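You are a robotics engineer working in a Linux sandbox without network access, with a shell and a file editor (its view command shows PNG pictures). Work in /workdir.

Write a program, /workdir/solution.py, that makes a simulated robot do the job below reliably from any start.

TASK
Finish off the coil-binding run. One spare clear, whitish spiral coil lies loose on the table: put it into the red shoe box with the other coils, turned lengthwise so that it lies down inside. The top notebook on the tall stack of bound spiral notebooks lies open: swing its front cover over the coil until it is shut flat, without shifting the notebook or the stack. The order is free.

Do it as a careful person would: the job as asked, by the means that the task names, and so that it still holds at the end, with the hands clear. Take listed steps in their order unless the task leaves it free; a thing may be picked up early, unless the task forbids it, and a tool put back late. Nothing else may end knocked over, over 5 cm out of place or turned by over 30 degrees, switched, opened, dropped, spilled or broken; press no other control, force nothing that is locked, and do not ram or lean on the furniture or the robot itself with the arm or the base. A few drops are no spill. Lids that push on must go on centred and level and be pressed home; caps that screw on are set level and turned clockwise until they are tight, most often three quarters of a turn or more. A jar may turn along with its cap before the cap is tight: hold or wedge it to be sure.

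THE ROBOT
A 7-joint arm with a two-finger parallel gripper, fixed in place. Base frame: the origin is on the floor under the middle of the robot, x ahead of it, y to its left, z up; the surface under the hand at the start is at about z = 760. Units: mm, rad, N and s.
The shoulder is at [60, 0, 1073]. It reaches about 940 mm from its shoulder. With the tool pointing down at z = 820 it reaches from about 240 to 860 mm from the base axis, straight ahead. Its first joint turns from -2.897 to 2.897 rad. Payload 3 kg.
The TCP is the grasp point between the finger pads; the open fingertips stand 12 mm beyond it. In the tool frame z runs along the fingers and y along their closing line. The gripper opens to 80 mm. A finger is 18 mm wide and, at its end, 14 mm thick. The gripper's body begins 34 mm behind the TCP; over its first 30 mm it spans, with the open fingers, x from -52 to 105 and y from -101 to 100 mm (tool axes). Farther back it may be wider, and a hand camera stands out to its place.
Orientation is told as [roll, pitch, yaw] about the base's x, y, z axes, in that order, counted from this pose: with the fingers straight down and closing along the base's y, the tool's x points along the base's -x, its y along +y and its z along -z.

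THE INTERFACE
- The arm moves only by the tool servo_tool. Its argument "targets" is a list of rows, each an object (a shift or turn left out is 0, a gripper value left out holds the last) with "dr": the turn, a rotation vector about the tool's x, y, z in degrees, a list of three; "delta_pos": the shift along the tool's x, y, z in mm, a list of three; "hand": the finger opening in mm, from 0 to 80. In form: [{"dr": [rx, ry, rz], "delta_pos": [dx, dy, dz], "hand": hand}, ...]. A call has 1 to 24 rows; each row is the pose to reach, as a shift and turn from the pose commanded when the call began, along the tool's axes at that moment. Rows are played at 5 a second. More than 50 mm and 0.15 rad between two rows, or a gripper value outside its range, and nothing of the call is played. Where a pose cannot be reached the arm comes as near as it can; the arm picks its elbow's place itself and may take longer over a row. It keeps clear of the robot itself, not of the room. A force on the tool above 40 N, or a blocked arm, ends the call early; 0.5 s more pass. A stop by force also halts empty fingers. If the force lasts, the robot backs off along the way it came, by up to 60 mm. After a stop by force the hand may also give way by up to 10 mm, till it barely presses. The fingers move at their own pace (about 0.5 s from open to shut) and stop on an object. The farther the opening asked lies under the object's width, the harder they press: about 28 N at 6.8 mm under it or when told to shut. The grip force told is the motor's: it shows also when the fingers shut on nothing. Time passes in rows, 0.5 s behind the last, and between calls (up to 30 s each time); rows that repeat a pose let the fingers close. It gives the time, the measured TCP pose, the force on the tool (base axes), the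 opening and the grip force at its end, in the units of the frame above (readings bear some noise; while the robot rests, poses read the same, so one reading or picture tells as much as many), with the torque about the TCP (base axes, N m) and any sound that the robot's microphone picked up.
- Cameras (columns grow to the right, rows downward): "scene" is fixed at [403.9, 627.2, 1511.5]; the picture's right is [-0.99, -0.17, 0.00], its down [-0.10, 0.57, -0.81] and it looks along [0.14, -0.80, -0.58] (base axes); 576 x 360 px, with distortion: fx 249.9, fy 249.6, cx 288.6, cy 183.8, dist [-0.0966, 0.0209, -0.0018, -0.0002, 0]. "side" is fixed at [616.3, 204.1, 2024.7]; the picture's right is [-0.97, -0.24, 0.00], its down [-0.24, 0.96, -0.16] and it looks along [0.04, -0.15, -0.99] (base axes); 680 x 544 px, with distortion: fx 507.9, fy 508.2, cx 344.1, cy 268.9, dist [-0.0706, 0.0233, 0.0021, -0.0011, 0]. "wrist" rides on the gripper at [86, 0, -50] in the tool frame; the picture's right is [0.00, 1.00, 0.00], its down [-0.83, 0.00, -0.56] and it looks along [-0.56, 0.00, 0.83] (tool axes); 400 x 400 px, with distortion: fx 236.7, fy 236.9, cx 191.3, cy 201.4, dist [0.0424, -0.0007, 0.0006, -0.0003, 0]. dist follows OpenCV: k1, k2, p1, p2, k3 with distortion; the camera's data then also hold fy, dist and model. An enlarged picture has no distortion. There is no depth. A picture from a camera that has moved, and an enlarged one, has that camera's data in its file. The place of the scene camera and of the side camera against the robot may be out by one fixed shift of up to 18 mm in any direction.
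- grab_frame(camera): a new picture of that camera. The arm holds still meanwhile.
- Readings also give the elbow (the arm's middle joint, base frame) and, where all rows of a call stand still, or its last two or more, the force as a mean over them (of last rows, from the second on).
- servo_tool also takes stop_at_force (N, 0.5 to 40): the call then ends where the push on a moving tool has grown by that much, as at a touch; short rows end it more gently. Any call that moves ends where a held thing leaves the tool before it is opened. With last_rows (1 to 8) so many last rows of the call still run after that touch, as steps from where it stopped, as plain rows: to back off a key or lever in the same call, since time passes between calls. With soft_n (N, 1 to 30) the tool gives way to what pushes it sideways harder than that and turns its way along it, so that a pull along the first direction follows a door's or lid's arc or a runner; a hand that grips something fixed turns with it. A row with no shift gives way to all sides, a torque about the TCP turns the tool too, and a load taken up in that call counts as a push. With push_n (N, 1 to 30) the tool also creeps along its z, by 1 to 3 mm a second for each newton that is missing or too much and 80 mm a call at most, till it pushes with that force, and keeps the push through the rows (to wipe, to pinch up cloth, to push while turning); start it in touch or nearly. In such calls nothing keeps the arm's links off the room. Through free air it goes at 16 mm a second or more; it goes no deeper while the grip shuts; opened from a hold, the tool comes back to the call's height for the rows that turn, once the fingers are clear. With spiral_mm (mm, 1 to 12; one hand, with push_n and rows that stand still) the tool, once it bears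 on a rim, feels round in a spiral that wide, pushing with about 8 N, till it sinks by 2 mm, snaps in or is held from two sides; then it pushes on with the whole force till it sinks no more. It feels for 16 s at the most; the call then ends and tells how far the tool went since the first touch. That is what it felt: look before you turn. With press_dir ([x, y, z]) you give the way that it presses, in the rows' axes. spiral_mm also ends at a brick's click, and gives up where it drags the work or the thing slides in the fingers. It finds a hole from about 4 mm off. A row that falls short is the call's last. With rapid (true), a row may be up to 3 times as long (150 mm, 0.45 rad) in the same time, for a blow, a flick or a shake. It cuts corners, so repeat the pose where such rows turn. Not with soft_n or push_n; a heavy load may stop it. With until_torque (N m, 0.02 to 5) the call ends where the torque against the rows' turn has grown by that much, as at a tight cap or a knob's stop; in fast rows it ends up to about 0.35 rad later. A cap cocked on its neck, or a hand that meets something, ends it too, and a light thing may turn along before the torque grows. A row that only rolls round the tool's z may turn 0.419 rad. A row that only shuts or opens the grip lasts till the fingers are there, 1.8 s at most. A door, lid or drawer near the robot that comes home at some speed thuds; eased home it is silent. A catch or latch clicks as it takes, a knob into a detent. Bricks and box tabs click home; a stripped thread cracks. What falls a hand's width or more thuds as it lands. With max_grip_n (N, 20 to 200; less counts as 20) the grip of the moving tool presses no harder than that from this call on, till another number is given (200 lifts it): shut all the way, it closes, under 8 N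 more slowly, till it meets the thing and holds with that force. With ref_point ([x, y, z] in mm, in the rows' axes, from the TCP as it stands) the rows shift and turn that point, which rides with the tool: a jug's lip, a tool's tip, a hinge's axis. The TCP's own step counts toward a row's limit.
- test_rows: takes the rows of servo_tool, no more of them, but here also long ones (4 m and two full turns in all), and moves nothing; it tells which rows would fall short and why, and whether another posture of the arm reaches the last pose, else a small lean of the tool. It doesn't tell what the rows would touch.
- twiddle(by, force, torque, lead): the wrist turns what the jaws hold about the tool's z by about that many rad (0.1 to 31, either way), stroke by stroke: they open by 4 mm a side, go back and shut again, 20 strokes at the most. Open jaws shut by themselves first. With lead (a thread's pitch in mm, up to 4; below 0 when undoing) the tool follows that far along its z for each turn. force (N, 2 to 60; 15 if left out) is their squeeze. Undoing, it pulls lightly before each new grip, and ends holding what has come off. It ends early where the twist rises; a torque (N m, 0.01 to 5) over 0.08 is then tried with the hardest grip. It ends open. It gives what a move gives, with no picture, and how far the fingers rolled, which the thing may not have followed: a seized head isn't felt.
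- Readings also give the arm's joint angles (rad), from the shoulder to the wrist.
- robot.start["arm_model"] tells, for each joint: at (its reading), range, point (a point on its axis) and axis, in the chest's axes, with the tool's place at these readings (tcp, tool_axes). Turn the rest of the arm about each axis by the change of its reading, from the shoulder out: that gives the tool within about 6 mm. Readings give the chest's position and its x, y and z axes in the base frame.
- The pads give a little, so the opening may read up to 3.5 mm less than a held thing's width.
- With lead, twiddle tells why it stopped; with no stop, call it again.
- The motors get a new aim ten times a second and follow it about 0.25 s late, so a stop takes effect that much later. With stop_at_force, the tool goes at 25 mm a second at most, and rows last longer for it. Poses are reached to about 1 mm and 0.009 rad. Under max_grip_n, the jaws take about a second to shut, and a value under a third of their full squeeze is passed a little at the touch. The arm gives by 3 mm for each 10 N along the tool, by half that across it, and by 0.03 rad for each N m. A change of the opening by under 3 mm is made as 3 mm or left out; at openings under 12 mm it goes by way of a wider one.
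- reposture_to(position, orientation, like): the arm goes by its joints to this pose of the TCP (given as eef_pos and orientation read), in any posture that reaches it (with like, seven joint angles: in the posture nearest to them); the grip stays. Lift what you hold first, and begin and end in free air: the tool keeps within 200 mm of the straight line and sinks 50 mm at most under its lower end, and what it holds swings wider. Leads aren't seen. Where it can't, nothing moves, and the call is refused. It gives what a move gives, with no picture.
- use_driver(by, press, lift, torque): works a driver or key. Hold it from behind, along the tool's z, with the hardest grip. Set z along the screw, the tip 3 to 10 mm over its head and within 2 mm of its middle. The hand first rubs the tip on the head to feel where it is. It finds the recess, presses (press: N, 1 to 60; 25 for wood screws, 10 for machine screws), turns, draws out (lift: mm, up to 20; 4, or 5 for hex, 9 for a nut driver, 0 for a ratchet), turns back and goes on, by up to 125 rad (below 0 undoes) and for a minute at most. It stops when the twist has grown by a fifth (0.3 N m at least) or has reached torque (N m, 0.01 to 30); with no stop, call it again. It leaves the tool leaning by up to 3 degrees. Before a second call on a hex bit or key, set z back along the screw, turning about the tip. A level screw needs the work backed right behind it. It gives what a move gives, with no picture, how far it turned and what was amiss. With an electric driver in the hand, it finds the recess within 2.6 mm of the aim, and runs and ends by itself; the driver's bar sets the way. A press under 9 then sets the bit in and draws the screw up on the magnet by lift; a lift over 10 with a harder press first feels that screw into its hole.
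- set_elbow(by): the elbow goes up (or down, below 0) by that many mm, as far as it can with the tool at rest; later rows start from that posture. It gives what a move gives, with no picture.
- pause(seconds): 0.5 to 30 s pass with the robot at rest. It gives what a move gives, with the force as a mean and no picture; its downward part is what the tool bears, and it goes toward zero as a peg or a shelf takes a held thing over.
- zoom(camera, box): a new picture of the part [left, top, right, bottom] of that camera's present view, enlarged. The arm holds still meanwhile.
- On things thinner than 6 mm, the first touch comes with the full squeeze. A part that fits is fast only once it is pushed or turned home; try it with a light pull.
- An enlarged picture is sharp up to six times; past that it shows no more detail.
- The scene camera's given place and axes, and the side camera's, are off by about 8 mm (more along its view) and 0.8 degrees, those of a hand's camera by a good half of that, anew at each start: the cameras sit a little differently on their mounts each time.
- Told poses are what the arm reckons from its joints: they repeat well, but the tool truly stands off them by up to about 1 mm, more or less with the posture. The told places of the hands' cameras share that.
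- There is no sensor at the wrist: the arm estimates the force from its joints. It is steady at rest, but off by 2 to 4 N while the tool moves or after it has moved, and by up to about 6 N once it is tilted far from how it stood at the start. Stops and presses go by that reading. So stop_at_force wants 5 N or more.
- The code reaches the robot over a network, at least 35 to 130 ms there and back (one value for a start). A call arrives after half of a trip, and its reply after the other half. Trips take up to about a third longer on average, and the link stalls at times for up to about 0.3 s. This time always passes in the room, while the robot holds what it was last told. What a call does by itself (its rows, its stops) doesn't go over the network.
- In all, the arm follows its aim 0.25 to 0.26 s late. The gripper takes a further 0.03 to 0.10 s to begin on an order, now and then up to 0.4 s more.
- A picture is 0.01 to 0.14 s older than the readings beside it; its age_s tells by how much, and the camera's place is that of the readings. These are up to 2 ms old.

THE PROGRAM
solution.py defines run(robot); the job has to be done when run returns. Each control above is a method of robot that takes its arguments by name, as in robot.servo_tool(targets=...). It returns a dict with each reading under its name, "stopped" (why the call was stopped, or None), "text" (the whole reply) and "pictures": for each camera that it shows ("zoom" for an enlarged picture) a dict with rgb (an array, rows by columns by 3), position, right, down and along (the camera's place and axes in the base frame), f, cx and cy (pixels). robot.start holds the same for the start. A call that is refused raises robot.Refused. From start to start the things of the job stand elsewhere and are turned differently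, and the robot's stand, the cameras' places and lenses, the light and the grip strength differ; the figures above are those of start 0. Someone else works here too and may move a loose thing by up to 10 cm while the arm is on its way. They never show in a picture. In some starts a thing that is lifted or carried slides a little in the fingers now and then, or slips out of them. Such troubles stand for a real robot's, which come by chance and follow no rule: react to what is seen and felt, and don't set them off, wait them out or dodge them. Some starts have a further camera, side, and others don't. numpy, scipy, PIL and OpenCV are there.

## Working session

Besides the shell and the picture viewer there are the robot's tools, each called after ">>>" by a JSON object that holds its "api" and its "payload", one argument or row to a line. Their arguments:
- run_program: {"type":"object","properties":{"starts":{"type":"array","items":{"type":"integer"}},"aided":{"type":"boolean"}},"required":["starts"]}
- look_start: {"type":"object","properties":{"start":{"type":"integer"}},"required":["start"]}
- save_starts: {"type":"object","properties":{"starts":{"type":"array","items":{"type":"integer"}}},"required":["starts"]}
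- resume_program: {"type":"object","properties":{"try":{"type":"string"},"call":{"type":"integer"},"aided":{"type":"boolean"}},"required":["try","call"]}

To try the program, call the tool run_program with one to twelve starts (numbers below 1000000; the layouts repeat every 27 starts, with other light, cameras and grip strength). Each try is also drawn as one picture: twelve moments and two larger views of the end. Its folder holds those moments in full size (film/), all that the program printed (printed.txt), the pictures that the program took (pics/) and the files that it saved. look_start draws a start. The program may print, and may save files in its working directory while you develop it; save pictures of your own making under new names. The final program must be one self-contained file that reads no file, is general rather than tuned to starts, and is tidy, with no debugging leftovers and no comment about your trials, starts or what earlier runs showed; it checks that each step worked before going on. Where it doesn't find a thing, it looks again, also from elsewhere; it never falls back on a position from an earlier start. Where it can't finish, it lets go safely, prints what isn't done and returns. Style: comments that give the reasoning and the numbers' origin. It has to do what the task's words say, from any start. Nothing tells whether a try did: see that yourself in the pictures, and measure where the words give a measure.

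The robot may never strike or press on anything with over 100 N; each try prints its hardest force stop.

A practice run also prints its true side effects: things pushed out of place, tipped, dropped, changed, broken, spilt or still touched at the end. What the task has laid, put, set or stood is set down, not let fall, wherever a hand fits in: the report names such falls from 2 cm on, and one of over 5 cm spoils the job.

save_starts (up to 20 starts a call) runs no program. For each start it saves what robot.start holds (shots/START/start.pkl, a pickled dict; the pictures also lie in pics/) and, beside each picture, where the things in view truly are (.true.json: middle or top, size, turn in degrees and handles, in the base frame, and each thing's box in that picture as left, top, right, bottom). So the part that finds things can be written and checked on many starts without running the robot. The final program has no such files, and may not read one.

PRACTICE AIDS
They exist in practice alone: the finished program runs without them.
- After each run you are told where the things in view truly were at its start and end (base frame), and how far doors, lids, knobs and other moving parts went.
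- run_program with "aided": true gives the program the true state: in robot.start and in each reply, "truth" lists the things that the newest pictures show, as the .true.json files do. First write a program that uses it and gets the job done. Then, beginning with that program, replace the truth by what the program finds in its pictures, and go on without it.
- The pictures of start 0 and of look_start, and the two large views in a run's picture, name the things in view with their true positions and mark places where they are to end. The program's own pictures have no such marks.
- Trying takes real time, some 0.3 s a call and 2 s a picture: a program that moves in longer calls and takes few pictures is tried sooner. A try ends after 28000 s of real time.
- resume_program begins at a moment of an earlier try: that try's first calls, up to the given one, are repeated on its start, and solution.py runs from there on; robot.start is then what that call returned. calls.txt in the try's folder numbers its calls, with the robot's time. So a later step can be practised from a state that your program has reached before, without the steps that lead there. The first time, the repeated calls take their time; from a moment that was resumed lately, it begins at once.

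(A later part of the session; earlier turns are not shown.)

```bash
cd /workdir && cat src/d_find.py src/e1_book.py src/e2_coil.py src/e3_box.py
```

```text
def paleness(view):
    """The weakest colour channel, 1 for the picture's white: high on paper and wire, low on
    the blue table top and on printed covers."""
    weakest = view.rgb.min(2).astype(np.float32)
    return np.minimum(weakest / max(np.percentile(weakest, 98), 120), 1).astype(np.float32)


def warmth(view):
    """Log of red over blue, whatever the brightness: about -1 on the table top, 0 on card."""
    rgb = view.rgb.astype(np.float32) + 8
    return np.log(rgb[..., 0] / rgb[..., 2])


def plan(middle, half, step, z):
    """A square of points on a level plane: x along the columns, y along the rows."""
    line = np.arange(-half, half + step / 2, step)
    x, y = np.meshgrid(middle[0] + line, middle[1] + line)
    return np.dstack([x, y, np.full_like(x, z)])


def lay_out(views, images, points):
    """Each view's image laid on a plane; NaN where the view does not show it."""
    layers = []
    for view, image in zip(views, images):
        values, seen = view.sample(image, points)
        layers.append(np.where(seen, values, np.nan))
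    return np.array(layers)


Guess = collections.namedtuple("Guess", "mark place angle")


def scan(layer, points, rate, turn_step, keep=1):
    """Try a pattern at every place and turn of a plan. `rate(mean)` gives its marks, where
    mean(u0, u1, v0, v1) is the layer's mean over that patch of the pattern (NaN if most of it
    is unseen). Returns the best separate finds, with the angle of u."""
    size, step = len(layer), points[0, 1, 0] - points[0, 0, 0]
    seen = ~np.isnan(layer)
    both = np.dstack([np.where(seen, layer, 0), seen]).astype(np.float32)
    best, best_angle = np.full(layer.shape, -9.0, np.float32), np.zeros(layer.shape)
    margin = int(260 / step)
    for degrees in np.arange(0, 180, turn_step):
        spin = cv2.getRotationMatrix2D((size / 2 - 0.5,) * 2, float(degrees), 1)
        padded = cv2.copyMakeBorder(cv2.warpAffine(both, spin, (size, size)), *[margin] * 4, 0)
        sums = cv2.integral(padded, sdepth=cv2.CV_64F)

        def mean(*patch):
            u0, u1, v0, v1 = (int(np.floor(p / step + 1)) + margin for p in patch)
            total = (sums[v1:v1 + size, u1:u1 + size] - sums[v0:v0 + size, u1:u1 + size]
                     - sums[v1:v1 + size, u0:u0 + size] + sums[v0:v0 + size, u0:u0 + size])
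            enough = total[..., 1] > 0.4 * (u1 - u0) * (v1 - v0)
            return np.where(enough, total[..., 0] / np.maximum(total[..., 1], 1e-6), np.nan)

        marks = np.nan_to_num(rate(mean), nan=-9).astype(np.float32)
        marks = cv2.warpAffine(marks, spin, (size, size), borderValue=-9,
                               flags=cv2.INTER_NEAREST | cv2.WARP_INVERSE_MAP)
        best_angle[marks > best] = np.radians(degrees)
        best = np.maximum(best, marks)
    finds = []
    for _ in range(keep):
        spot = np.unravel_index(best.argmax(), best.shape)
        finds.append(Guess(best[spot], points[spot], best_angle[spot]))
        best[np.linalg.norm(points - points[spot], axis=2) < 150] = -9
    return finds


def border(mean, a, b, near, far):
    """Means of four strips that lie `near` to `far` outside a rectangle of half sizes a, b."""
    return np.array([mean(a + near, a + far, -b, b), mean(-a - far, -a - near, -b, b),
                     mean(-a, a, b + near, b + far), mean(-a, a, -b - far, -b - near)])


class Panel:
    """A level rectangle; `size` runs along u, then v."""

    def __init__(self, middle, angle, size):
        self.middle, self.angle, self.size = np.array(middle, float), float(angle), size
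        self.u, self.v = heading(angle), heading(angle + np.pi / 2)

    def sides(self):
        """Each side's outward direction, its distance from the middle and its length."""
        a, b = self.size
        return (self.u, a / 2, b), (self.v, b / 2, a), (-self.u, a / 2, b), (-self.v, b / 2, a)

    def distance(self, point):
        """How far a point lies outside it, seen from above."""
        offset = np.abs(np.array([self.u, self.v]) @ (point - self.middle))
        return np.linalg.norm(np.maximum(offset - np.array(self.size) / 2, 0))


def fit_panel(views, images, panel, least_step, reaches=(20, 10, 5, 3), keep_height=False):
    """Fit a panel to the edges where the images fall by at least `least_step` on leaving it.
    Returns it with the share of each side that lies on such an edge (NaN if unseen)."""
    for reach in reaches:
        offsets = np.arange(-reach - 2, reach + 2.1, 0.5)
        found, side_of, eye, tried = [], [], [], np.zeros(4)
        for view, image in zip(views, images):
            for side, (out, distance, length) in enumerate(panel.sides()):
                along = np.arange(8 - length / 2, length / 2 - 7, 5.0)
                edge = panel.middle + out * distance + along[:, None] * np.cross(UP, out)
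                values, seen = view.sample(image, edge[:, None] + offsets[:, None] * out)
                smooth = ndimage.gaussian_filter(values, (0.7, 1.5))
                fall = np.where(seen[:, :-8] & seen[:, 8:], smooth[:, :-8] - smooth[:, 8:], 0)
                shown = seen[:, len(offsets) // 2 - 4] & seen[:, len(offsets) // 2 + 4]
                clear = shown & (fall.max(1) > least_step)
                tried[side] += shown.sum()
                found.append((edge + offsets[4:-4][fall.argmax(1), None] * out)[clear])
                side_of += [side] * clear.sum()
                eye += [view.pose()[0]] * clear.sum()
        if len(side_of) < 12:
            return panel, np.zeros(4)
        found, side_of, eye = np.concatenate(found), np.array(side_of), np.array(eye)

        def moved(change):
            lift = 0 if keep_height else change[2]
            return Panel(panel.middle + [change[0], change[1], lift], panel.angle + change[3] / 150,
                         panel.size)

        def misses(change):
            trial = moved(change)
            out, distance, _ = (np.array(part)[side_of] for part in zip(*trial.sides()))
            points = eye + (found - eye) * ((trial.middle[2] - eye[:, 2]) / (found - eye)[:, 2])[:, None]
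            return np.sum((points - trial.middle) * out, 1) - distance

        fit = optimize.least_squares(lambda c: np.r_[misses(c), 0.02 * c], np.zeros(4),
                                     loss="cauchy", f_scale=reach / 4)
        on_edge = np.bincount(side_of, np.abs(misses(fit.x)) < 2.5, 4)
        panel = moved(fit.x)
    return panel, np.where(tried >= 8, on_edge / np.maximum(tried, 1), np.nan)


LEAF = (200.0, 275.0)  # a notebook leaf, across and along the binding
LEAF_OFFSET = 105.0    # from the binding's axis to the middle of a leaf
LEAF_DROP = 8.0        # the open cover lies this far under that axis, the shut one as far over it


class Notebook:
    """`hinge` is the middle of the binding's axis, `along` runs along it away from the robot
    and `outward` from it across the open cover."""

    def __init__(self, hinge, outward):
        self.hinge, self.outward = hinge, outward
        self.along = np.cross(outward, UP) * np.sign(np.cross(outward, UP) @ (hinge - SHOULDER))
        self.page = Panel(hinge - LEAF_OFFSET * outward + LEAF_DROP * UP, angle_of(outward), LEAF)


def guess_notebook(views, table, middle=(150, 0), half=1200):
    """Places where a raised, level patch as big as two leaves is white from everywhere."""
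    images = [paleness(v) for v in views]
    a, b = LEAF_OFFSET + LEAF[0] / 2, LEAF[1] / 2

    def rate(mean):
        inside = np.min([mean(u, u + 175, v, v + 130) for u in (5 - a, a - 180)
                         for v in (5 - b, b - 135)], 0)
        around = border(mean, a, b, 8, 40)
        around = np.where(np.isnan(around), 0.7 * inside, around)
        binding = mean(-10, 10, -b, b)
        return inside - around.mean(0) + 0.5 * (inside - binding)

    finds = []
    for height in range(150, 360, 25):  # any stack that is taller than the shoe box
        points = plan(middle, half, 8, table + height)
        finds += scan(np.fmin.reduce(lay_out(views, images, points)), points, rate, 6)
    return sorted(finds, key=lambda find: -find.mark)


def fit_notebook(views, guess):
    """The open notebook near a guess, or None. Its lower leaf is the cover."""
    images = [paleness(v) for v in views]
    fits = [fit_panel(views, images, Panel(guess.place + side * heading(guess.angle), guess.angle, LEAF),
                      0.08, (30, 20, 10, 5, 3)) for side in (-LEAF_OFFSET, LEAF_OFFSET)]
    (cover, edges), (page, _) = sorted(fits, key=lambda fit: fit[0].middle[2])
    apart = cover.middle - page.middle
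    if np.all(edges > 0.5) and abs(abs(apart @ cover.u) - 2 * LEAF_OFFSET) < 20 and -30 < apart[2] < -6:
        outward = cover.u * np.sign(apart @ cover.u)
        return Notebook(cover.middle - LEAF_OFFSET * outward + LEAF_DROP * UP, outward)
    return None


def lies_shut(views, book):
    """Whether a printed face lies flat where the white page was. Two pictures laid on that
    plane agree only if the print is within a few mm of it."""
    u, v = np.meshgrid(np.arange(-80, 81, 2.0), np.arange(-115, 116, 2.0))
    points = book.page.middle + u[..., None] * book.page.u + v[..., None] * book.page.v
    layers = lay_out(views, [paleness(view) for view in views], points)
    first, second = layers[:, np.isfinite(layers).all(0)]
    return len(first) > u.size / 2 and np.median(first) < 0.7 and np.corrcoef(first, second)[0, 1] > 0.8


COIL_LENGTH, COIL_HALF = 287.0, 15.0  # its length and half its outer width
COIL_RADIUS, COIL_PITCH = 13.9, 9.69  # of the wire's middle line, a right-handed helix


class Coil:
    """A straight coil; `match` tells how clearly pictures showed its turns there."""

    def __init__(self, middle, direction, match=0.0):
        self.middle, self.direction, self.match = np.array(middle, float), unit(direction), match

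    def ends(self):
        return self.middle + np.outer((-0.5, 0.5), self.direction * COIL_LENGTH)


def glints(view):
    """How far narrow things stand out in red, where the ground around them is blue."""
    rgb = np.log(cv2.GaussianBlur(view.rgb.astype(np.float32), (0, 0), 0.7) + 12)
    ground = cv2.morphologyEx(rgb, cv2.MORPH_OPEN, np.ones((13, 13)))
    on_blue = np.clip((ground[..., 2] - ground[..., 0] - 0.15) / 0.15, 0, 1)
    return np.minimum(rgb[..., 0] - ground[..., 0], 0.6) * on_blue


def guess_coil(views, table, middle=(150, 0), half=900):
    """Places on the table where a band of the coil's size is full of glints."""
    points = plan(middle, half, 4, table + COIL_HALF)
    layers = lay_out(views, [glints(v) for v in views], points)
    count = np.isfinite(layers).sum(0)
    layer = np.where(count > 0, np.nansum(layers, 0) / np.maximum(count, 1), np.nan)

    def rate(mean):
        band = np.min([mean(u, u + 70, v, v + 12) for u in (-140, -70, 0, 70) for v in (-12, 0)], 0)
        return band - np.fmax(mean(-140, 140, 22, 38), mean(-140, 140, -38, -22))

    return scan(layer, points, rate, 3, keep=4)


def winding(view, coil, beyond=0):
    """Brightness on the coil's surface, weighed against its helix. Gives ten places to a turn
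    along it, for each a complex number whose angle is the helix's roll, and the share of that
    ring which is in view."""
    along = np.arange(-COIL_LENGTH / 2 - beyond, COIL_LENGTH / 2 + beyond, COIL_PITCH / 10)
    around = np.linspace(0, 2 * np.pi, 20, endpoint=False)
    x, y, z = tool_axes(coil.direction, np.array([0.01, 0.02, 1.0])).T
    ring = COIL_RADIUS * (np.outer(np.cos(around), x) + np.outer(np.sin(around), y))
    values, seen = view.sample(view.log_red, coil.middle + along[:, None, None] * z + ring)
    seen = ndimage.minimum_filter1d(seen, 11, axis=0)
    ripple = np.clip((values - ndimage.uniform_filter1d(values, 10, axis=0)) / 0.2, -1, 1) * seen
    helix = np.exp(1j * (2 * np.pi * along[:, None] / COIL_PITCH - around))
    return along, (ripple * helix).mean(1), seen.mean(1)


def turns_shown(views, coil):
    """About how many mm of clear helix the pictures show on a coil."""
    return sum(abs(winding(view, coil)[1].sum()) for view in views)


def fit_coil(views, coil, ways, reach=12):
    """Shift each end of a coil along the directions `ways` (the first by up to `reach`) until
    its turns match the pictures best, then slide it lengthwise to where the turns end.
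    Close pictures of a coil match by 0.3 to 0.4, those of other things by 0.01."""
    def moved(shifts):
        ends = coil.ends() + np.reshape(shifts, (-1, 2)).T @ np.array(ways)
        return Coil(ends.mean(0), ends[1] - ends[0])

    def mismatch(shifts):
        return -turns_shown(views, moved(shifts))

    steps = np.arange(-reach, reach + 1, 6.0)
    start = min((np.r_[a, b, np.zeros(2 * len(ways) - 2)] for a in steps for b in steps), key=mismatch)
    simplex = start + np.r_[[0 * start], 3 * np.eye(len(start))]
    coil = moved(optimize.minimize(mismatch, start, method="Nelder-Mead", options={
        "initial_simplex": simplex, "xatol": 0.3, "fatol": 0.05}).x)

    agreement = shown = 0
    for view in views:
        along, signal, seen = winding(view, coil, beyond=70)
        inner = np.abs(along) < COIL_LENGTH / 2
        agreement += np.real(signal * np.exp(-1j * np.angle(signal[inner].sum())))
        shown += seen
    if (shown[inner] > 0.3).sum() < 60:
        return coil
    # Each place votes for being coil by how far it exceeds 40 % of the coil's own level.
    level = agreement[inner].sum() / shown[inner].sum()
    votes = np.convolve(agreement - 0.4 * level * shown, np.ones(inner.sum()), "same")
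    slide = along[np.where(np.abs(along) < 70, votes - 1e-3 * level * np.abs(along), -np.inf).argmax()]
    thirds = np.array_split(np.flatnonzero((np.abs(along - slide) < COIL_LENGTH / 2) & (shown > 0.3)), 3)
    match = min(agreement[part].sum() / max(shown[part].sum(), 1) for part in thirds)
    return Coil(coil.middle + slide * coil.direction, coil.direction, match)


def fit_lying_coil(views, guess):
    return fit_coil(views, Coil(guess.place, heading(guess.angle)), [heading(guess.angle + np.pi / 2)])


def clutter(views, points, coil):
    """Where on a plan above the table no picture shows the table top through it."""
    colours = [np.dstack([warmth(v), np.log((v.rgb[..., 1] + 8.0) / (v.rgb[..., 2] + 8.0))]) for v in views]
    layers = np.stack([lay_out(views, [c[..., k].astype(np.float32) for c in colours], points)
                       for k in (0, 1)], -1)
    offset = points - coil.middle
    aside = np.abs(offset @ np.cross(UP, coil.direction))
    near = (aside < 70) & (np.abs(offset @ coil.direction) < COIL_LENGTH / 2)
    table_colour = np.nanmedian(layers[:, near].reshape(-1, 2), 0)
    bare = (np.abs(layers - table_colour) < (0.3, 0.12)).all(-1).any(0) | (near & (aside < 22))
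    return ndimage.binary_opening(~bare, np.ones((5, 5)))  # paper strips are narrower


BOX = (315.0, 185.0)  # the shoe box's rim, outside
BOX_HEIGHT, BOX_WALL = 112.0, 3.0


def cardness(view):
    """0 on the box's bare inside and rim, falling towards both its red outside and the table."""
    return -np.minimum(np.abs(warmth(view) - 0.2), 0.9)


def guess_box(views, table, middle=(150, 0), half=900):
    """Places at rim height where a frame of bare card of the box's size has table around it.
    One side may have the floor behind it, which has the colour of card."""
    points = plan(middle, half, 6, table + BOX_HEIGHT)
    layers = lay_out(views, [cardness(v) for v in views], points)
    a, b = BOX[0] / 2, BOX[1] / 2

    def rate(mean):
        steps = border(mean, a, b, -21, -3) - border(mean, a, b, 3, 21)
        return np.sort(np.nan_to_num(steps), 0)[:3].mean(0)

    return scan(np.fmin.reduce(layers), points, rate, 4, keep=3)


def fit_box(views, guess):
    """The box's rim near a guess, or None. Pictures give its height to about 4 mm, so the
    guess's height is kept unless they clearly contradict it."""
    images = [cardness(v) for v in views]
    free, edges = fit_panel(views, images, Panel(guess.place, guess.angle, BOX), 0.2)
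    if np.sum(edges > 0.5) < 3:
        return None
    if abs(free.middle[2] - guess.place[2]) > 12:
        return free
    start = Panel(at_height(free.middle, guess.place[2]), free.angle, BOX)
    return fit_panel(views, images, start, 0.2, (5, 3), keep_height=True)[0]
```

```bash
cd /workdir && cat src/g_arm.py src/h_plan.py
```

```text
class Trouble(Exception):
    """A step did not work out."""


CAMERA = np.array([86.0, 0.0, -50.0])  # the wrist camera, in tool axes
CAMERA_TILT = np.radians(34.2)         # between its line of sight and the fingers
TOUCH = 6                              # N; the force estimate is off by up to 4 N in motion


def wrist_twist(place, axes):
    """How far the last joint is from the middle of its range, where the tool's yaw is 45
    degrees left of its bearing. It can go 2.8 rad either way."""
    return wrap(angle_of(axes[:, 1]) - np.pi / 2 - bearing(place) - np.pi / 4)


def camera_pose(eye, target, yaw):
    """The tool pose that shows a target 14 degrees over the picture's middle, which is the
    middle of the part that the fingers leave free."""
    sight = unit(target - eye)
    right = tool_axes(sight, heading(yaw + np.pi / 2))[:, 1]
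    axes = tool_axes(turn(right, CAMERA_TILT - np.radians(14)) @ sight, right)
    return eye - axes @ CAMERA, axes


class Arm:
    def __init__(self, robot):
        self.robot = robot
        self.mount = np.zeros(6)
        self.read(robot.start)

    def read(self, reply):
        self.place = np.array(reply["eef_pos"], float)
        self.axes = Rotation.from_euler("xyz", reply["orientation"]).as_matrix() * (-1, 1, -1)
        self.gap = reply["finger_gap"]
        return reply.get("stopped")

    def follow(self, poses, step=40, hand=None, **options):
        """Go through poses in straight lines. Returns why the arm stopped early, or None."""
        rows, (place, axes) = [], (self.place, self.axes)
        for goal, goal_axes in poses:
            spin = Rotation.from_matrix(axes.T @ goal_axes).as_rotvec()
            count = int(max(np.linalg.norm(goal - place) / step, np.linalg.norm(spin) / 0.12)) + 1
            rows += [(place + (goal - place) * part, axes @ Rotation.from_rotvec(spin * part).as_matrix())
                     for part in np.arange(1, count + 1) / count]
            place, axes = goal, goal_axes
        for first in range(0, len(rows), 24):
            targets = [{"delta_pos": ((place - self.place) @ self.axes).tolist(),
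                        "dr": Rotation.from_matrix(self.axes.T @ axes).as_rotvec(degrees=True).tolist(),
                        **({} if hand is None else {"hand": hand})}
                       for place, axes in rows[first:first + 24]]
            stopped = self.read(self.robot.servo_tool(targets=targets, **options))
            if stopped:
                return stopped
        return None

    def sweep(self, poses, **options):
        """Go through poses in free air, where any stop means trouble."""
        stopped = self.follow(poses, **options)
        if stopped:
            raise Trouble(stopped)

    def go(self, place, axes=None, **options):
        """Move in free air. A wide turn is split, so that it keeps to the wrist's range."""
        axes = self.axes if axes is None else axes
        swing = (wrist_twist(place, axes) - wrist_twist(self.place, self.axes)
                 + wrap(bearing(place) - bearing(self.place)))
        halfway = [((self.place + place) / 2, turn(UP, swing / 2) @ self.axes)] if abs(swing) > 2.5 else []
        self.sweep(halfway + [(place, axes)], **options)

    def rise(self, height):
        if self.place[2] < height:
            self.go(at_height(self.place, height))

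    def feel(self, place, axes=None):
        """Move slowly towards a place until something is touched. Returns the distance left.
        A stop may be the noise of the force estimate, so it counts once it repeats."""
        axes = self.axes if axes is None else axes
        for _ in range(4):
            before = self.place
            stopped = self.follow([(place, axes)], stop_at_force=TOUCH)
            if not stopped or np.linalg.norm(self.place - before) < 4:
                break
        return np.linalg.norm(place - self.place)

    def grip(self, opening):
        """The gentlest grip there is, 20 N, carries the coil; it takes 7 rows to close."""
        self.read(self.robot.servo_tool(targets=[{"hand": opening}] * 7, max_grip_n=20))

    def lift_elbow(self):
        """The elbow drifts sideways over long moves; high up it is clear of the stack."""
        self.read(self.robot.set_elbow(by=200))

    def picture(self):
        picture = self.robot.grab_frame(camera="wrist")["pictures"]["wrist"]
        return View(picture, self.mount, finger_hulls(self.place, self.axes, self.gap))

    def close_up(self):
        """An enlarged picture around the spot that camera_pose aims at."""
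        picture = self.robot.zoom(camera="wrist", box=[70, 20, 310, 260])["pictures"]["zoom"]
        return View(picture, self.mount)


FORK = 44.0  # finger opening round the cover: it rests on one finger and is never squeezed


def cover_pose(book, angle, finger, out=0.0):
    """The tool pose that forks the cover's near outer corner when it is `angle` degrees from
    open. `finger` is where the corner lies between the fingers, from 1 (on the one that lifts
    it) to -1 (on the one that lowers it); `out` draws the fork off the cover's edge."""
    axis = np.cross(book.outward, UP)
    swing = turn(axis, np.radians(angle))
    corner = (book.hinge - LEAF[1] / 2 * book.along
              + swing @ ((LEAF_OFFSET + LEAF[0] / 2 + out) * book.outward - LEAF_DROP * UP))
    # Over the upright cover the fingers point down and 30 degrees away from the robot. The hand
    # rolls only two thirds as far as the cover, so its wide body stays off the stack.
    left = np.cross(UP, book.along)
    upright = tool_axes(book.along * np.sin(np.pi / 6) - UP * np.cos(np.pi / 6), left)
    axes = turn(axis, np.radians(angle - 90) * 2 / 3) @ upright
    depth = 5 * swing @ book.outward - axes @ (8, finger * FORK / 2 * (left @ book.outward), -16)
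    return corner + depth, axes


BODY = 34.0              # from the TCP back to the gripper's body
GRIP_OFFSET = 100.0      # from the coil's middle to where it is held
GRIP_DEPTH = 7.0         # the coil's axis lies this far beyond the TCP, as the table allows
SLOPE = np.radians(9)    # of the coil against the tool's x, so that its far end is set down first


def leaning(direction, toward, roll):
    """Tool axes with x along a level direction and the fingers rolled `toward` one side."""
    z = toward * np.sin(roll) - UP * np.cos(roll)
    return tool_axes(z, np.cross(z, direction))


def held_coil(place, axes, depth, slope):
    """The coil in a hand at this pose."""
    direction = axes @ (np.cos(slope), 0, np.sin(slope))
    return Coil(place + axes[:, 2] * depth + GRIP_OFFSET * direction, direction)


def plan_grasps(coil, views, table):
    """Tool poses (on the coil's axis) that take it near one end: the best first, then ever
    safer ones. Leaning the hand raises one end of its wide body over whatever stands beside the
    coil, but makes the grip shallower."""
    points = plan(coil.middle, 300, 5, table + 45)
    blocked = clutter(views, points, coil)
    x, y = np.meshgrid(np.arange(-55, 106, 10.0), np.arange(-100, 101, 10.0))
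    underside = np.column_stack([x.ravel(), y.ravel(), np.full(x.size, -BODY - GRIP_DEPTH)])
    options = []
    for direction, degrees in itertools.product((coil.direction, -coil.direction), (0, 13, -13, 20, -20)):
        place = coil.middle - GRIP_OFFSET * direction
        axes = leaning(direction, np.cross(UP, direction), np.radians(degrees)) @ turn((0, 1, 0), SLOPE)
        body = place + underside @ axes.T
        column, row = np.round((body - points[0, 0])[:, :2].T / 5).astype(int)
        # Heights of the clutter are unknown: the lower the body passes over it, the worse.
        risk = np.sum(blocked[row, column] * np.exp((table + 60 - body[:, 2]) / 25))
        cost = risk / 18 + (degrees / 13) ** 2 + (wrist_twist(place, axes) / 1.9) ** 6
        options.append((cost, risk, place, axes))
    chain = []
    for _, risk, place, axes in sorted(options, key=lambda option: option[0]):
        if abs(wrist_twist(place, axes)) < 2.6 and (not chain or risk < chain[-1][0]):
            chain.append((risk, place, axes))
    return [grasp[1:] for grasp in chain]


ROLL = np.radians(23)  # the hand is wider than the box; rolled this far, one end of it dips in


def plan_drop(box, book):
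    """The hand's pose with the coil as low in the box as the rim allows."""
    options = []
    for direction, toward in itertools.product((box.u, -box.u), (box.v, -box.v)):
        # The gripper's body is lopsided: its +y end needs the hand nearer to the wall.
        from_wall = 38.0 if leaning(direction, toward, ROLL)[:, 1] @ toward < 0 else 44.0
        # The far end is aimed a quarter of the way across, between the first two coils.
        far = COIL_LENGTH / 2 + GRIP_OFFSET
        skew = (BOX[1] / 4 - from_wall + far * np.sin(SLOPE) * np.sin(ROLL)) / far
        spin = turn(np.cross(toward, direction), skew)
        axes = spin @ leaning(direction, toward, ROLL)
        sunk = (BODY + GRIP_DEPTH + from_wall * np.sin(ROLL)) / np.cos(ROLL)
        # The coil has 22 mm of play lengthwise; the body needs 15 of them at the held end.
        place = (box.middle - (GRIP_OFFSET - 4) * direction + (BOX[1] / 2 - BOX_WALL - from_wall) * toward
                 - sunk * UP - GRIP_DEPTH * axes[:, 2])
        # Near the robot, fingers that point away from it would straighten the wrist.
        outward = unit(at_height(place - SHOULDER, 0))
        reach = (place - SHOULDER) @ outward
        cost = (wrist_twist(place, axes) / 1.7) ** 6 + max(toward @ outward, 0) * np.exp((500 - reach) / 80)
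        if book:
            wrist = place - 230 * axes[:, 2] + 25 * axes[:, 0]
            cost += np.exp((125 - book.page.distance(wrist)) / 15)
        options.append((cost, place, axes, toward))
    return min(options, key=lambda option: option[0])[1:]
```

```bash
cd /workdir && cat src/i_job.py; cat dev.py
```

```text
class Job:
    def __init__(self, robot):
        self.arm = Arm(robot)
        self.table = 760.0  # as told; the box's rim checks it
        self.views, self.overview = [], []
        self.book = self.box = None

    # Looking

    def look_from(self, stations, close_up=False):
        """Pictures from each (eye, target, yaw). The first 16 or so calibrate the mount."""
        views, calibrating = [], len(self.views) < 16
        for station in stations:
            self.arm.go(*camera_pose(*station))
            self.views.append(self.arm.picture())
            views += [self.views[-1]] + ([self.arm.close_up()] if close_up else [])
        if calibrating:
            calibrate(self.views, self.arm.mount)
        return views

    def survey(self, spread):
        """Three pictures outward and three downward, `spread` rad to either side."""
        side = 1 if self.arm.place[1] > 0 else -1
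        foot = at_height(SHOULDER, self.table)
        stations = [(foot + 320 * heading(0.55 * k * side) + 620 * UP,
                     foot + reach * heading(spread * k * side) + height * UP, spread * k * side)
                    for reach, height, order in ((760, 150, (1, 0, -1)), (430, 0, (-1, 0, 1)))
                    for k in order]
        self.overview = self.look_from(stations)

    def look_down_at(self, target, close_up=False):
        """Two pictures from 520 mm over the table, which is above all that stands on it."""
        self.arm.rise(self.table + 300)
        angle = bearing(target)
        reach = np.clip(np.linalg.norm((target - SHOULDER)[:2]), 320, 560)
        eye = at_height(SHOULDER, self.table + 520) + reach * heading(angle)
        return self.look_from([(eye + 70 * side * heading(angle + np.pi / 2), target,
                                angle + 0.3 + 0.5 * side) for side in (-1, 1)], close_up)

    def search(self, name, guess, measure, hint=None):
        """Measure a thing where it last was, else where the overview suggests, else where new
        and wider surveys do."""
        found = None if hint is None else measure(hint)
        for spread in (None, 0.8, 1.3):
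            if found:
                break
            if spread:
                self.arm.rise(self.table + 450)
                self.survey(spread)
            found = next(filter(None, map(measure, guess(self.overview)[:2])), None)
        if not found:
            raise Trouble(f"{name} was not found")
        return found

    # The notebook

    def book_stations(self, target, along, sides):
        left = np.cross(UP, along)
        return [(target - along * (260 + 70 * abs(side)) + left * 130 * side + UP * (290 + 40 * abs(side)),
                 target, angle_of(along) - 0.35 * side) for side in sides]

    def measure_notebook(self, guess):
        for _ in range(2):
            along = heading(guess.angle + np.pi / 2)
            along *= np.sign(along @ (guess.place - SHOULDER))
            target = at_height(guess.place, max(guess.place[2], self.table + 240))
            views = self.look_from(self.book_stations(target, along, (-1, 0, 1)))
            guess = guess_notebook(views, self.table, guess.place, 480)[0]
            book = fit_notebook(views, guess)
            if book or guess.mark < 0.3:
                return book
        return None

    def swing_cover(self):
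        """Slide the open fingers over the cover's corner, raise it on one finger and, past the
        upright, let it down on the other."""
        arm, book = self.arm, self.book
        arm.lift_elbow()
        place, axes = cover_pose(book, 0, 0.36, out=60)
        arm.go(place + 120 * UP, axes, hand=FORK)
        arm.go(place, axes)
        if arm.feel(*cover_pose(book, 0, 0.36)) > 5:
            arm.go(place, axes)
            raise Trouble("the fingers did not pass round the cover")
        arm.sweep([cover_pose(book, angle, np.clip((95 - angle) / 20, -1, 1)) for angle in range(0, 131, 5)])
        arm.sweep([cover_pose(book, angle, -1) for angle in np.arange(132.5, 173, 2.5)])
        # Only the finger's own thickness is left under the cover when it slides out.
        arm.sweep([cover_pose(book, angle, -1, out) for angle, out in ((173, 10), (175, 22), (175, 45))], step=5)
        arm.go(arm.place + 130 * UP, hand=80)

    def shut_notebook(self):
        for _ in range(3):
            self.book = self.search("the open notebook", lambda views: guess_notebook(views, self.table),
                                    self.measure_notebook)
            try:
                self.swing_cover()
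            except Trouble as trouble:
                print("Swinging the cover:", trouble)
                self.arm.rise(self.book.hinge[2] + 250)
                continue
            stations = self.book_stations(self.book.page.middle, self.book.along, (-1, 1))
            if lies_shut(self.look_from(stations), self.book):
                return
        raise Trouble("the cover did not stay shut")

    # The coil

    def measure_box(self, guess):
        target = guess.place
        for _ in range(2):
            views = self.look_down_at(target)
            guess = guess_box(views, self.table, target, 360)[0]
            box = fit_box(views, guess)
            if box or guess.mark < 0.15:
                return box
            target = guess.place
        return None

    def find_box(self):
        hint = self.box and Guess(0, self.box.middle, self.box.angle)
        self.box = self.search("the shoe box", lambda views: guess_box(views, self.table),
                               self.measure_box, hint)
        self.table = self.box.middle[2] - BOX_HEIGHT

    def coil_guesses(self, views, *area):
        """Guesses outside the box, those that show a helix first."""
        guesses = [guess for guess in guess_coil(views, self.table, *area) if self.box.distance(guess.place) > 0]
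        return sorted(guesses, key=lambda guess: -fit_lying_coil(views, guess).match)

    def measure_coil(self, guess):
        views = self.look_down_at(guess.place, close_up=True)
        for guess in self.coil_guesses(views[::2], guess.place, 400)[:1]:
            coil = fit_coil(views, Coil(guess.place, heading(guess.angle)), [heading(guess.angle + np.pi / 2), UP])
            coil = Coil(coil.middle, at_height(coil.direction, 0), coil.match)
            if coil.match > 0.15:
                return coil, views[::2]
        return None

    def still_there(self, coil):
        seen = fit_coil([self.arm.picture()], coil, [np.cross(UP, coil.direction)], reach=6)
        offset = seen.middle - coil.middle
        return (seen.match > 0.15 and abs(offset @ coil.direction) < 8
                and np.linalg.norm(np.cross(offset, coil.direction)) < 5
                and abs(seen.direction @ coil.direction) > np.cos(0.04))

    def pick(self, coil, views):
        """Take the coil near one end. False if it is not where it was seen or got away."""
        arm = self.arm
        arm.lift_elbow()
        for place, axes in plan_grasps(coil, views, self.table):
            fingers = axes[:, 2]
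            above = place - 220 * fingers
            arm.go(above, axes, hand=42)
            # It may be moved while the hand is on its way, so look again on the way down.
            if not self.still_there(coil):
                return False
            arm.go(place - 110 * fingers)
            there = self.still_there(coil)
            if there and arm.feel(place - 45 * fingers) < 5:
                there = self.still_there(coil)
                # The fingertips meet the table before the TCP meets the coil's axis.
                if there and arm.feel(place) < GRIP_DEPTH + 8:
                    arm.go(arm.place - 1.5 * fingers)
                    arm.grip(0)
                    if abs(arm.gap - 2 * COIL_RADIUS) < 4:
                        arm.go(arm.place - 40 * fingers, step=20)
                        return True
                    arm.grip(42)
                    there = False
            arm.go(above)
            if not there:
                break
        return False

    def in_hand(self):
        """How deep and how steep the coil lies in the fingers; it may turn between the pads."""
        arm = self.arm
        if arm.gap < COIL_HALF:
            raise Trouble("the coil slipped out of the fingers")
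        view = arm.picture()
        depth, slope = optimize.brute(
            lambda hold: -turns_shown([view], held_coil(arm.place, arm.axes, *hold)),
            (slice(1, 26, 4), slice(-0.2, 1.2, 0.035)))
        return view, depth, slope

    def box_unmoved(self, view):
        box, edges = fit_panel([view], [cardness(view)], self.box, 0.2, (10, 5, 3), keep_height=True)
        return (np.any(edges > 0.45) and np.linalg.norm(box.middle - self.box.middle) < 6
                and abs(box.angle - self.box.angle) < 0.03)

    def carry(self):
        """Bring the coil over the box, lengthwise. Returns the pose for letting it go."""
        arm = self.arm
        height = self.table + BOX_HEIGHT + 90
        arm.rise(height)
        for _ in range(3):
            place, axes, toward = plan_drop(self.box, self.book)
            # Turn on the way, where the coil and the hand sweep clear of the tall stack.
            middle = held_coil(arm.place, arm.axes, GRIP_DEPTH, SLOPE).middle
            pivot = at_height((middle + self.box.middle) / 2, height)
            if self.book:
                pivot -= self.book.along * max(0, (pivot - self.book.hinge) @ self.book.along + LEAF[1] / 2 + 220)
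            offset = held_coil(np.zeros(3), np.eye(3), GRIP_DEPTH, SLOPE).middle
            arm.go(pivot - arm.axes @ offset)
            arm.go(pivot - axes @ offset, axes)
            arm.lift_elbow()
            self.in_hand()
            arm.go(at_height(place, height), axes)
            view, depth, slope = self.in_hand()
            if self.box_unmoved(view):
                return place, axes, toward
            self.find_box()
        raise Trouble("the box did not stay in one place")

    def lay_in(self, place, axes, toward):
        arm = self.arm
        arm.go(place + 90 * UP, axes, step=25)
        left = arm.feel(place - 10 * UP) - 10
        view, depth, slope = self.in_hand()
        coil = held_coil(arm.place, arm.axes, depth, slope)
        arm.grip(38)
        arm.rise(self.table + 240)
        arm.grip(80)
        return coil

    def lies_in_box(self, coil):
        views = self.look_down_at(self.box.middle, close_up=True)
        start = Coil(at_height(coil.middle, self.table + 20), at_height(coil.direction, 0))
        coil = fit_coil(views, start, [self.box.v, UP], reach=24)
        return coil.match > 0.08 and all(self.box.distance(end) == 0 and end[2] < self.box.middle[2] - 40
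                                         for end in coil.ends())

    def stow_coil(self):
        self.arm.lift_elbow()
        self.find_box()
        hint = None
        for _ in range(5):
            coil, views = self.search("the loose coil", self.coil_guesses, self.measure_coil, hint)
            hint = Guess(0, coil.middle, 0)
            try:
                if self.pick(coil, views) and self.lies_in_box(self.lay_in(*self.carry())):
                    return
            except Trouble as trouble:
                print("Moving the coil:", trouble)
                hint = Guess(0, at_height(self.arm.place, self.table), 0)
                self.let_go()
        raise Trouble("it could not be brought there")

    def let_go(self):
        self.arm.grip(80)
        self.arm.rise(self.table + 300)


def run(robot):
    job = Job(robot)
    job.survey(0.8)
    for step, what in ((job.shut_notebook, "shutting the notebook"), (job.stow_coil, "putting the coil in the box")):
        try:
            step()
        except (Trouble, robot.Refused) as trouble:
            print(f"Not done: {what} ({trouble}).")
            job.let_go()


# ---------------- development tracing
import pickle as _pk, sys as _sys, builtins as _b, functools as _ft, time as _tm
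np.set_printoptions(precision=1, suppress=True, linewidth=200)
_LOG=[]; _ST={'t':0,'truth':None}
def _say(*a):
    with open('log.txt','a') as f: _b.print('%6.1f'%_ST['t'],*a,file=f)
def print(*a): _say('PRINT',*a); _b.print(*a)
def _fmt(x):
    if isinstance(x,Coil): return 'Coil(%s %.1f° el %.1f m=%.2f)'%(x.middle,np.degrees(angle_of(x.direction)),np.degrees(np.arcsin(x.direction[2])),x.match)
    if isinstance(x,Panel): return 'Panel(%s %.1f°)'%(x.middle,np.degrees(x.angle))
    if isinstance(x,Notebook): return 'Book(%s %.1f°)'%(x.hinge,np.degrees(angle_of(x.along)))
    if isinstance(x,Guess): return 'G(%.2f %s %.0f°)'%(x.mark,x.place,np.degrees(x.angle))
    if isinstance(x,View): return 'V'
    if isinstance(x,np.ndarray) and x.shape==(3,3): return 'R(x%s z%s)'%(np.round(x[:,0],2).tolist(),np.round(x[:,2],2).tolist())
    if isinstance(x,np.ndarray) and x.size>8: return 'arr%s'%(x.shape,)
    if isinstance(x,np.ndarray) and x.size==4: return str(np.round(x,2).tolist())
    if isinstance(x,(list,tuple)): return '['+', '.join(_fmt(y) for y in x[:3])+']'
    if isinstance(x,(float,np.floating)): return '%.2f'%x
    return str(x)
def _trace(owner,name):
    f=owner[name] if isinstance(owner,dict) else getattr(owner,name)
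    @_ft.wraps(f)
    def g(*a,**k):
        try: r=f(*a,**k)
        except Exception as e: _say(name,'RAISED',repr(e)); raise
        _say(name,'->',_fmt(r)); return r
    if isinstance(owner,dict): owner[name]=g
    else: setattr(owner,name,g)
for _n in 'guess_notebook fit_notebook lies_shut guess_box fit_box fit_panel guess_coil fit_coil plan_grasps plan_drop'.split():
    if _n in globals(): _trace(globals(),_n)
for _n in 'pick still_there in_hand box_unmoved lay_in lies_in_box swing_cover let_go'.split():
    if hasattr(Job,_n): _trace(Job,_n)
_trace(Arm,'feel')
class _Spy:
    def __init__(s,r): s._r=r; s.start=r.start; s.Refused=r.Refused; s.last=r.start
    def __getattr__(s,n):
        def f(**k):
            o=getattr(s._r,n)(**k); fr=_sys._getframe(1); names=[]
            while fr:
                if isinstance(fr.f_locals.get('self'),Job): names.append(fr.f_code.co_name)
                fr=fr.f_back
            if 'eef_pos' in o:
                s.last=o; _ST['t']=o['time_s']
                if o.get('stopped') or 'short' in o['text'] or 'near' in o['text']: _say('   STOP',names[:1],o['eef_pos'],o['stopped'] or o['text'][:300],o['wrist_force'])
                _say('      .',n,names[:1],o['eef_pos'],'q',np.round(o['joint angles'],2).tolist(),'gap',o['finger_gap'],'el',o.get('elbow'))
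            else:
                l=s.last
                _LOG.append(dict(tag=([x for x in names if x not in('look_from','look_down_at')]+['?'])[0],zoom=n=='zoom',pic=list(o['pictures'].values())[0],p=np.array(l['eef_pos']),R=Rotation.from_euler('xyz',l['orientation']).as_matrix()*(-1,1,-1),gap=l['finger_gap'],truth=o.get('truth',[]),t=_ST['t']))
                if o.get('truth'): _say('   truth',[(t['name'][:4],t.get('pivot',t['centre']),t.get('yaw',t.get('now'))) for t in o['truth'] if t['name'] in ('binding coil','shoe box','notebook cover')][:3])
            return o
        return f
_run=run
def run(robot):
    try: _run(_Spy(robot))
    finally: _pk.dump(_LOG,open('log.pkl','wb'))
_cal=calibrate
def calibrate(v,m): _cal(v,m); _say('mount',len(v),np.round(m*[57,57,57,1,1,1],2).tolist())
```

```bash
cd /workdir && ls runs | tail -30; ls runs/013* | head -40; cat off.py t11.py t12.py sm.py lg.sh lv.py
```

```text
008_start4
008_start5
008_start7
009_start1
010_start3
010_start5
011_start3
011_start5
012_start27
012_start28
012_start29
012_start33
012_start35
012_start36
012_start38
012_start40
012_start41
012_start42
012_start43
012_start44
013_start32
013_start39
013_start45
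013_start47
013_start48
013_start49
013_start50
013_start51
013_start52
013_start53
runs/013_start32:
calls.txt
film
film.png
log.pkl
log.txt
pics
printed.txt
solution.py

runs/013_start39:
calls.txt
film
film.png
log.pkl
log.txt
pics
printed.txt
solution.py

runs/013_start45:
calls.txt
film
film.png
log.pkl
log.txt
pics
printed.txt
solution.py

runs/013_start47:
calls.txt
film
film.png
log.pkl
log.txt
pics
printed.txt
solution.py

import pickle,glob,time,sys
src=''.join(open(f).read() for f in sorted(glob.glob('/workdir/src/*.py')))
exec(compile(src,'src','exec'))
np.set_printoptions(precision=1,suppress=True,linewidth=160)
def load(run):
    L=pickle.load(open(run+'/log.pkl','rb')); mount=np.zeros(6)
    for l in L:
        wr=l['tag'] not in('start_scene','start_side')
        l['v']=View(l['pic'],mount if wr else np.zeros(6),finger_hulls(l['p'],l['R'],l['gap']) if wr else ())
    return L,mount
def vs(L,*tags): return [l['v'] for l in L if l['tag'] in tags]
def truth(L,name,tag=None):
    for l in L:
        if tag and l['tag']!=tag: continue
        for t in l['truth']:
            if t['name']==name: return t
RUNS=sorted(glob.glob('/workdir/runs/*/log.pkl')); RUNS=[r[:-8] for r in RUNS]
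from off import *
import re
def load2(run):
    L=pickle.load(open(run+'/log.pkl','rb')); m=np.array(eval(re.findall(r'mount \d+ (\[.*\])',open(run+'/log.txt').read())[-1]))/[57,57,57,1,1,1]
    for l in L: l['v']=View(l['pic'],m,() if l['zoom'] else finger_hulls(l['p'],l['R'],l['gap']))
    return L,m
if __name__=='__main__':
  for r in sorted(glob.glob('runs/012_*'))[:4]+['runs/011_start5']:
    L,m=load2(r); V=[l['v'] for l in L if l['tag']=='measure_coil' and not l['zoom']]
    k=truth(L,'binding coil','measure_coil'); coil=Coil(k['centre'],heading(np.radians(k['yaw']+90))); table=760
    points = plan(coil.middle, 300, 5, table + 45)
    blocked = clutter(V, points, coil)
    x, y = np.meshgrid(np.arange(-55, 106, 10.0), np.arange(-100, 101, 10.0))
    underside = np.column_stack([x.ravel(), y.ravel(), np.full(x.size, -BODY - 7)])
    o=[]
    for direction, degrees in itertools.product((coil.direction, -coil.direction), (0, 13, -13, 20, -20)):
        place = coil.middle - GRIP_OFFSET * direction
        axes = leaning(direction, np.cross(UP, direction), np.radians(degrees)) @ turn((0, 1, 0), SLOPE)
        body = place + underside @ axes.T
        column, row = np.round((body - points[0, 0])[:, :2].T / 5).astype(int)
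        o.append('%d:%.2f(%d)'%(degrees,np.sum(blocked[row, column] * np.exp((table + 60 - body[:, 2]) / 25)),blocked[row,column].sum()))
    print(r,' '.join(o))
from t11 import *
def held(place,axes,depth,slope,aside=0,skew=0):
    d=axes@(np.cos(slope),skew,np.sin(slope))
    return Coil(place+axes@(0,aside,depth)+GRIP_OFFSET*d,d)
def fit_held(l):
    v=l['v']; f=lambda h:-turns_shown([v],held(l['p'],l['R'],*h))
    G=list(itertools.product((4,10,16),np.arange(-0.35,1.2,0.035),(-3,3),(0,)))
    sc=np.array([f(g) for g in G]); s=np.array(G[sc.argmin()],float)
    r=optimize.minimize(f,s,method='Nelder-Mead',options=dict(initial_simplex=s+np.r_[[0*s],np.diag([3,.02,2,.02])],xatol=.1,fatol=.05))
    far=np.abs(np.array(G)[:,1]-r.x[1])>.25
    return '(%.0f %.0f° %.1f %.1f | %.0f g%.0f o%.0f)'%(r.x[0],r.x[1]*57.3,r.x[2],r.x[3]*57.3,-r.fun,-sc.min(),-sc[far].min())
def pale(views,box):
    u,v=np.meshgrid(np.arange(-140,141,1.),np.arange(-86,87,1.))
    P=box.middle+u[...,None]*box.u+v[...,None]*box.v-UP*94
    o=[]
    for w in views:
        im=np.log(cv2.GaussianBlur(w.rgb[...,1].astype(np.float32),(0,0),.6)+12)
        th=cv2.morphologyEx(im,cv2.MORPH_TOPHAT,np.ones((25,25)))
        val,seen=w.sample(im,P); val=val[seen]
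        o.append(np.maximum(val-np.median(val)-.25,0).mean())
    return np.array(o)
for r in sorted(glob.glob('runs/01[23]_*')):
    L,m=load2(r); t0=time.time()
    H=[fit_held(l) for l in L if l['tag']=='in_hand']
    a=re.findall(r'fit_box -> Panel\(\[(.*?)\] (.*?)°',open(r+'/log.txt').read())[-1]; box=Panel([float(x) for x in a[0].split()],np.radians(float(a[1])),BOX)
    b=pale([l['v'] for l in L if l['tag']=='measure_box'],box); c=pale([l['v'] for l in L if l['tag']=='lies_in_box' and not l['zoom']],box)
    print(r[-2:],*H,'pale %.3f %.3f x%.2f'%(b.mean(),c.mean(),c.mean()/b.mean()))
print(time.time()-t0)
import sys,re,glob
for r in sys.argv[1:]:
    t=open(r+'/log.txt').read().splitlines(); o=[]
    for l in t:
        if 'plan_grasps' in l: o.append('gz'+re.search(r'z(\[.*?\])',l).group(1))
        m=re.search(r'feel -> (\S+)',l)
        if m: o.append('f%.0f'%float(m.group(1)))
        m=re.search(r'in_hand -> \[V, (\S+), (\S+)\]',l)
        if m: o.append('h(%.0f,%.0f°)'%(float(m.group(1)),float(m.group(2))*57.3))
        if 'False' in l or 'None' in l and 'fit_' in l or 'RAISED' in l or 'PRINT' in l: o.append('!!'+l[7:70])
        if 'STOP' in l and 'as much as was asked' not in l: o.append('!!'+l[7:150])
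        m=re.search(r'fit_coil -> .* m=(\S+)\)',l)
        if m and float(m.group(1))>.025: o.append(m.group(1)[1:])
    tr=[l for l in t if '  truth' in l]
    i=[k for k,l in enumerate(t) if 'lay_in ->' in l]
    if i:
        l=[l for l in t[:i[-1]] if '  truth' in l]
        if l: o.append('rel '+re.search(r"\[\('bind', (\[.*?\])",l[-1]).group(1) if "[('bind'" in l[-1] else '')
    print(r.split('_')[-1],' '.join(o))
grep -v '      \. ' $1/log.txt | grep -v '  truth' | grep -v 'm=-\?0.0[01]' | cut -c1-${2:-200}
import pickle,sys,cv2,numpy as np
from mont import mont
L=pickle.load(open(sys.argv[1]+'/log.pkl','rb'))
tags=sys.argv[2].split(',') if len(sys.argv)>2 else None
L=[l for l in L if (tags is None and not l['tag'].startswith('start')) or (tags and l['tag'] in tags)]
mont([l['pic']['rgb'][:,:,::-1].copy() for l in L],'v/a.png',7 if tags is None else 4,0.7 if tags is None else 1,[l['tag'] for l in L])
```

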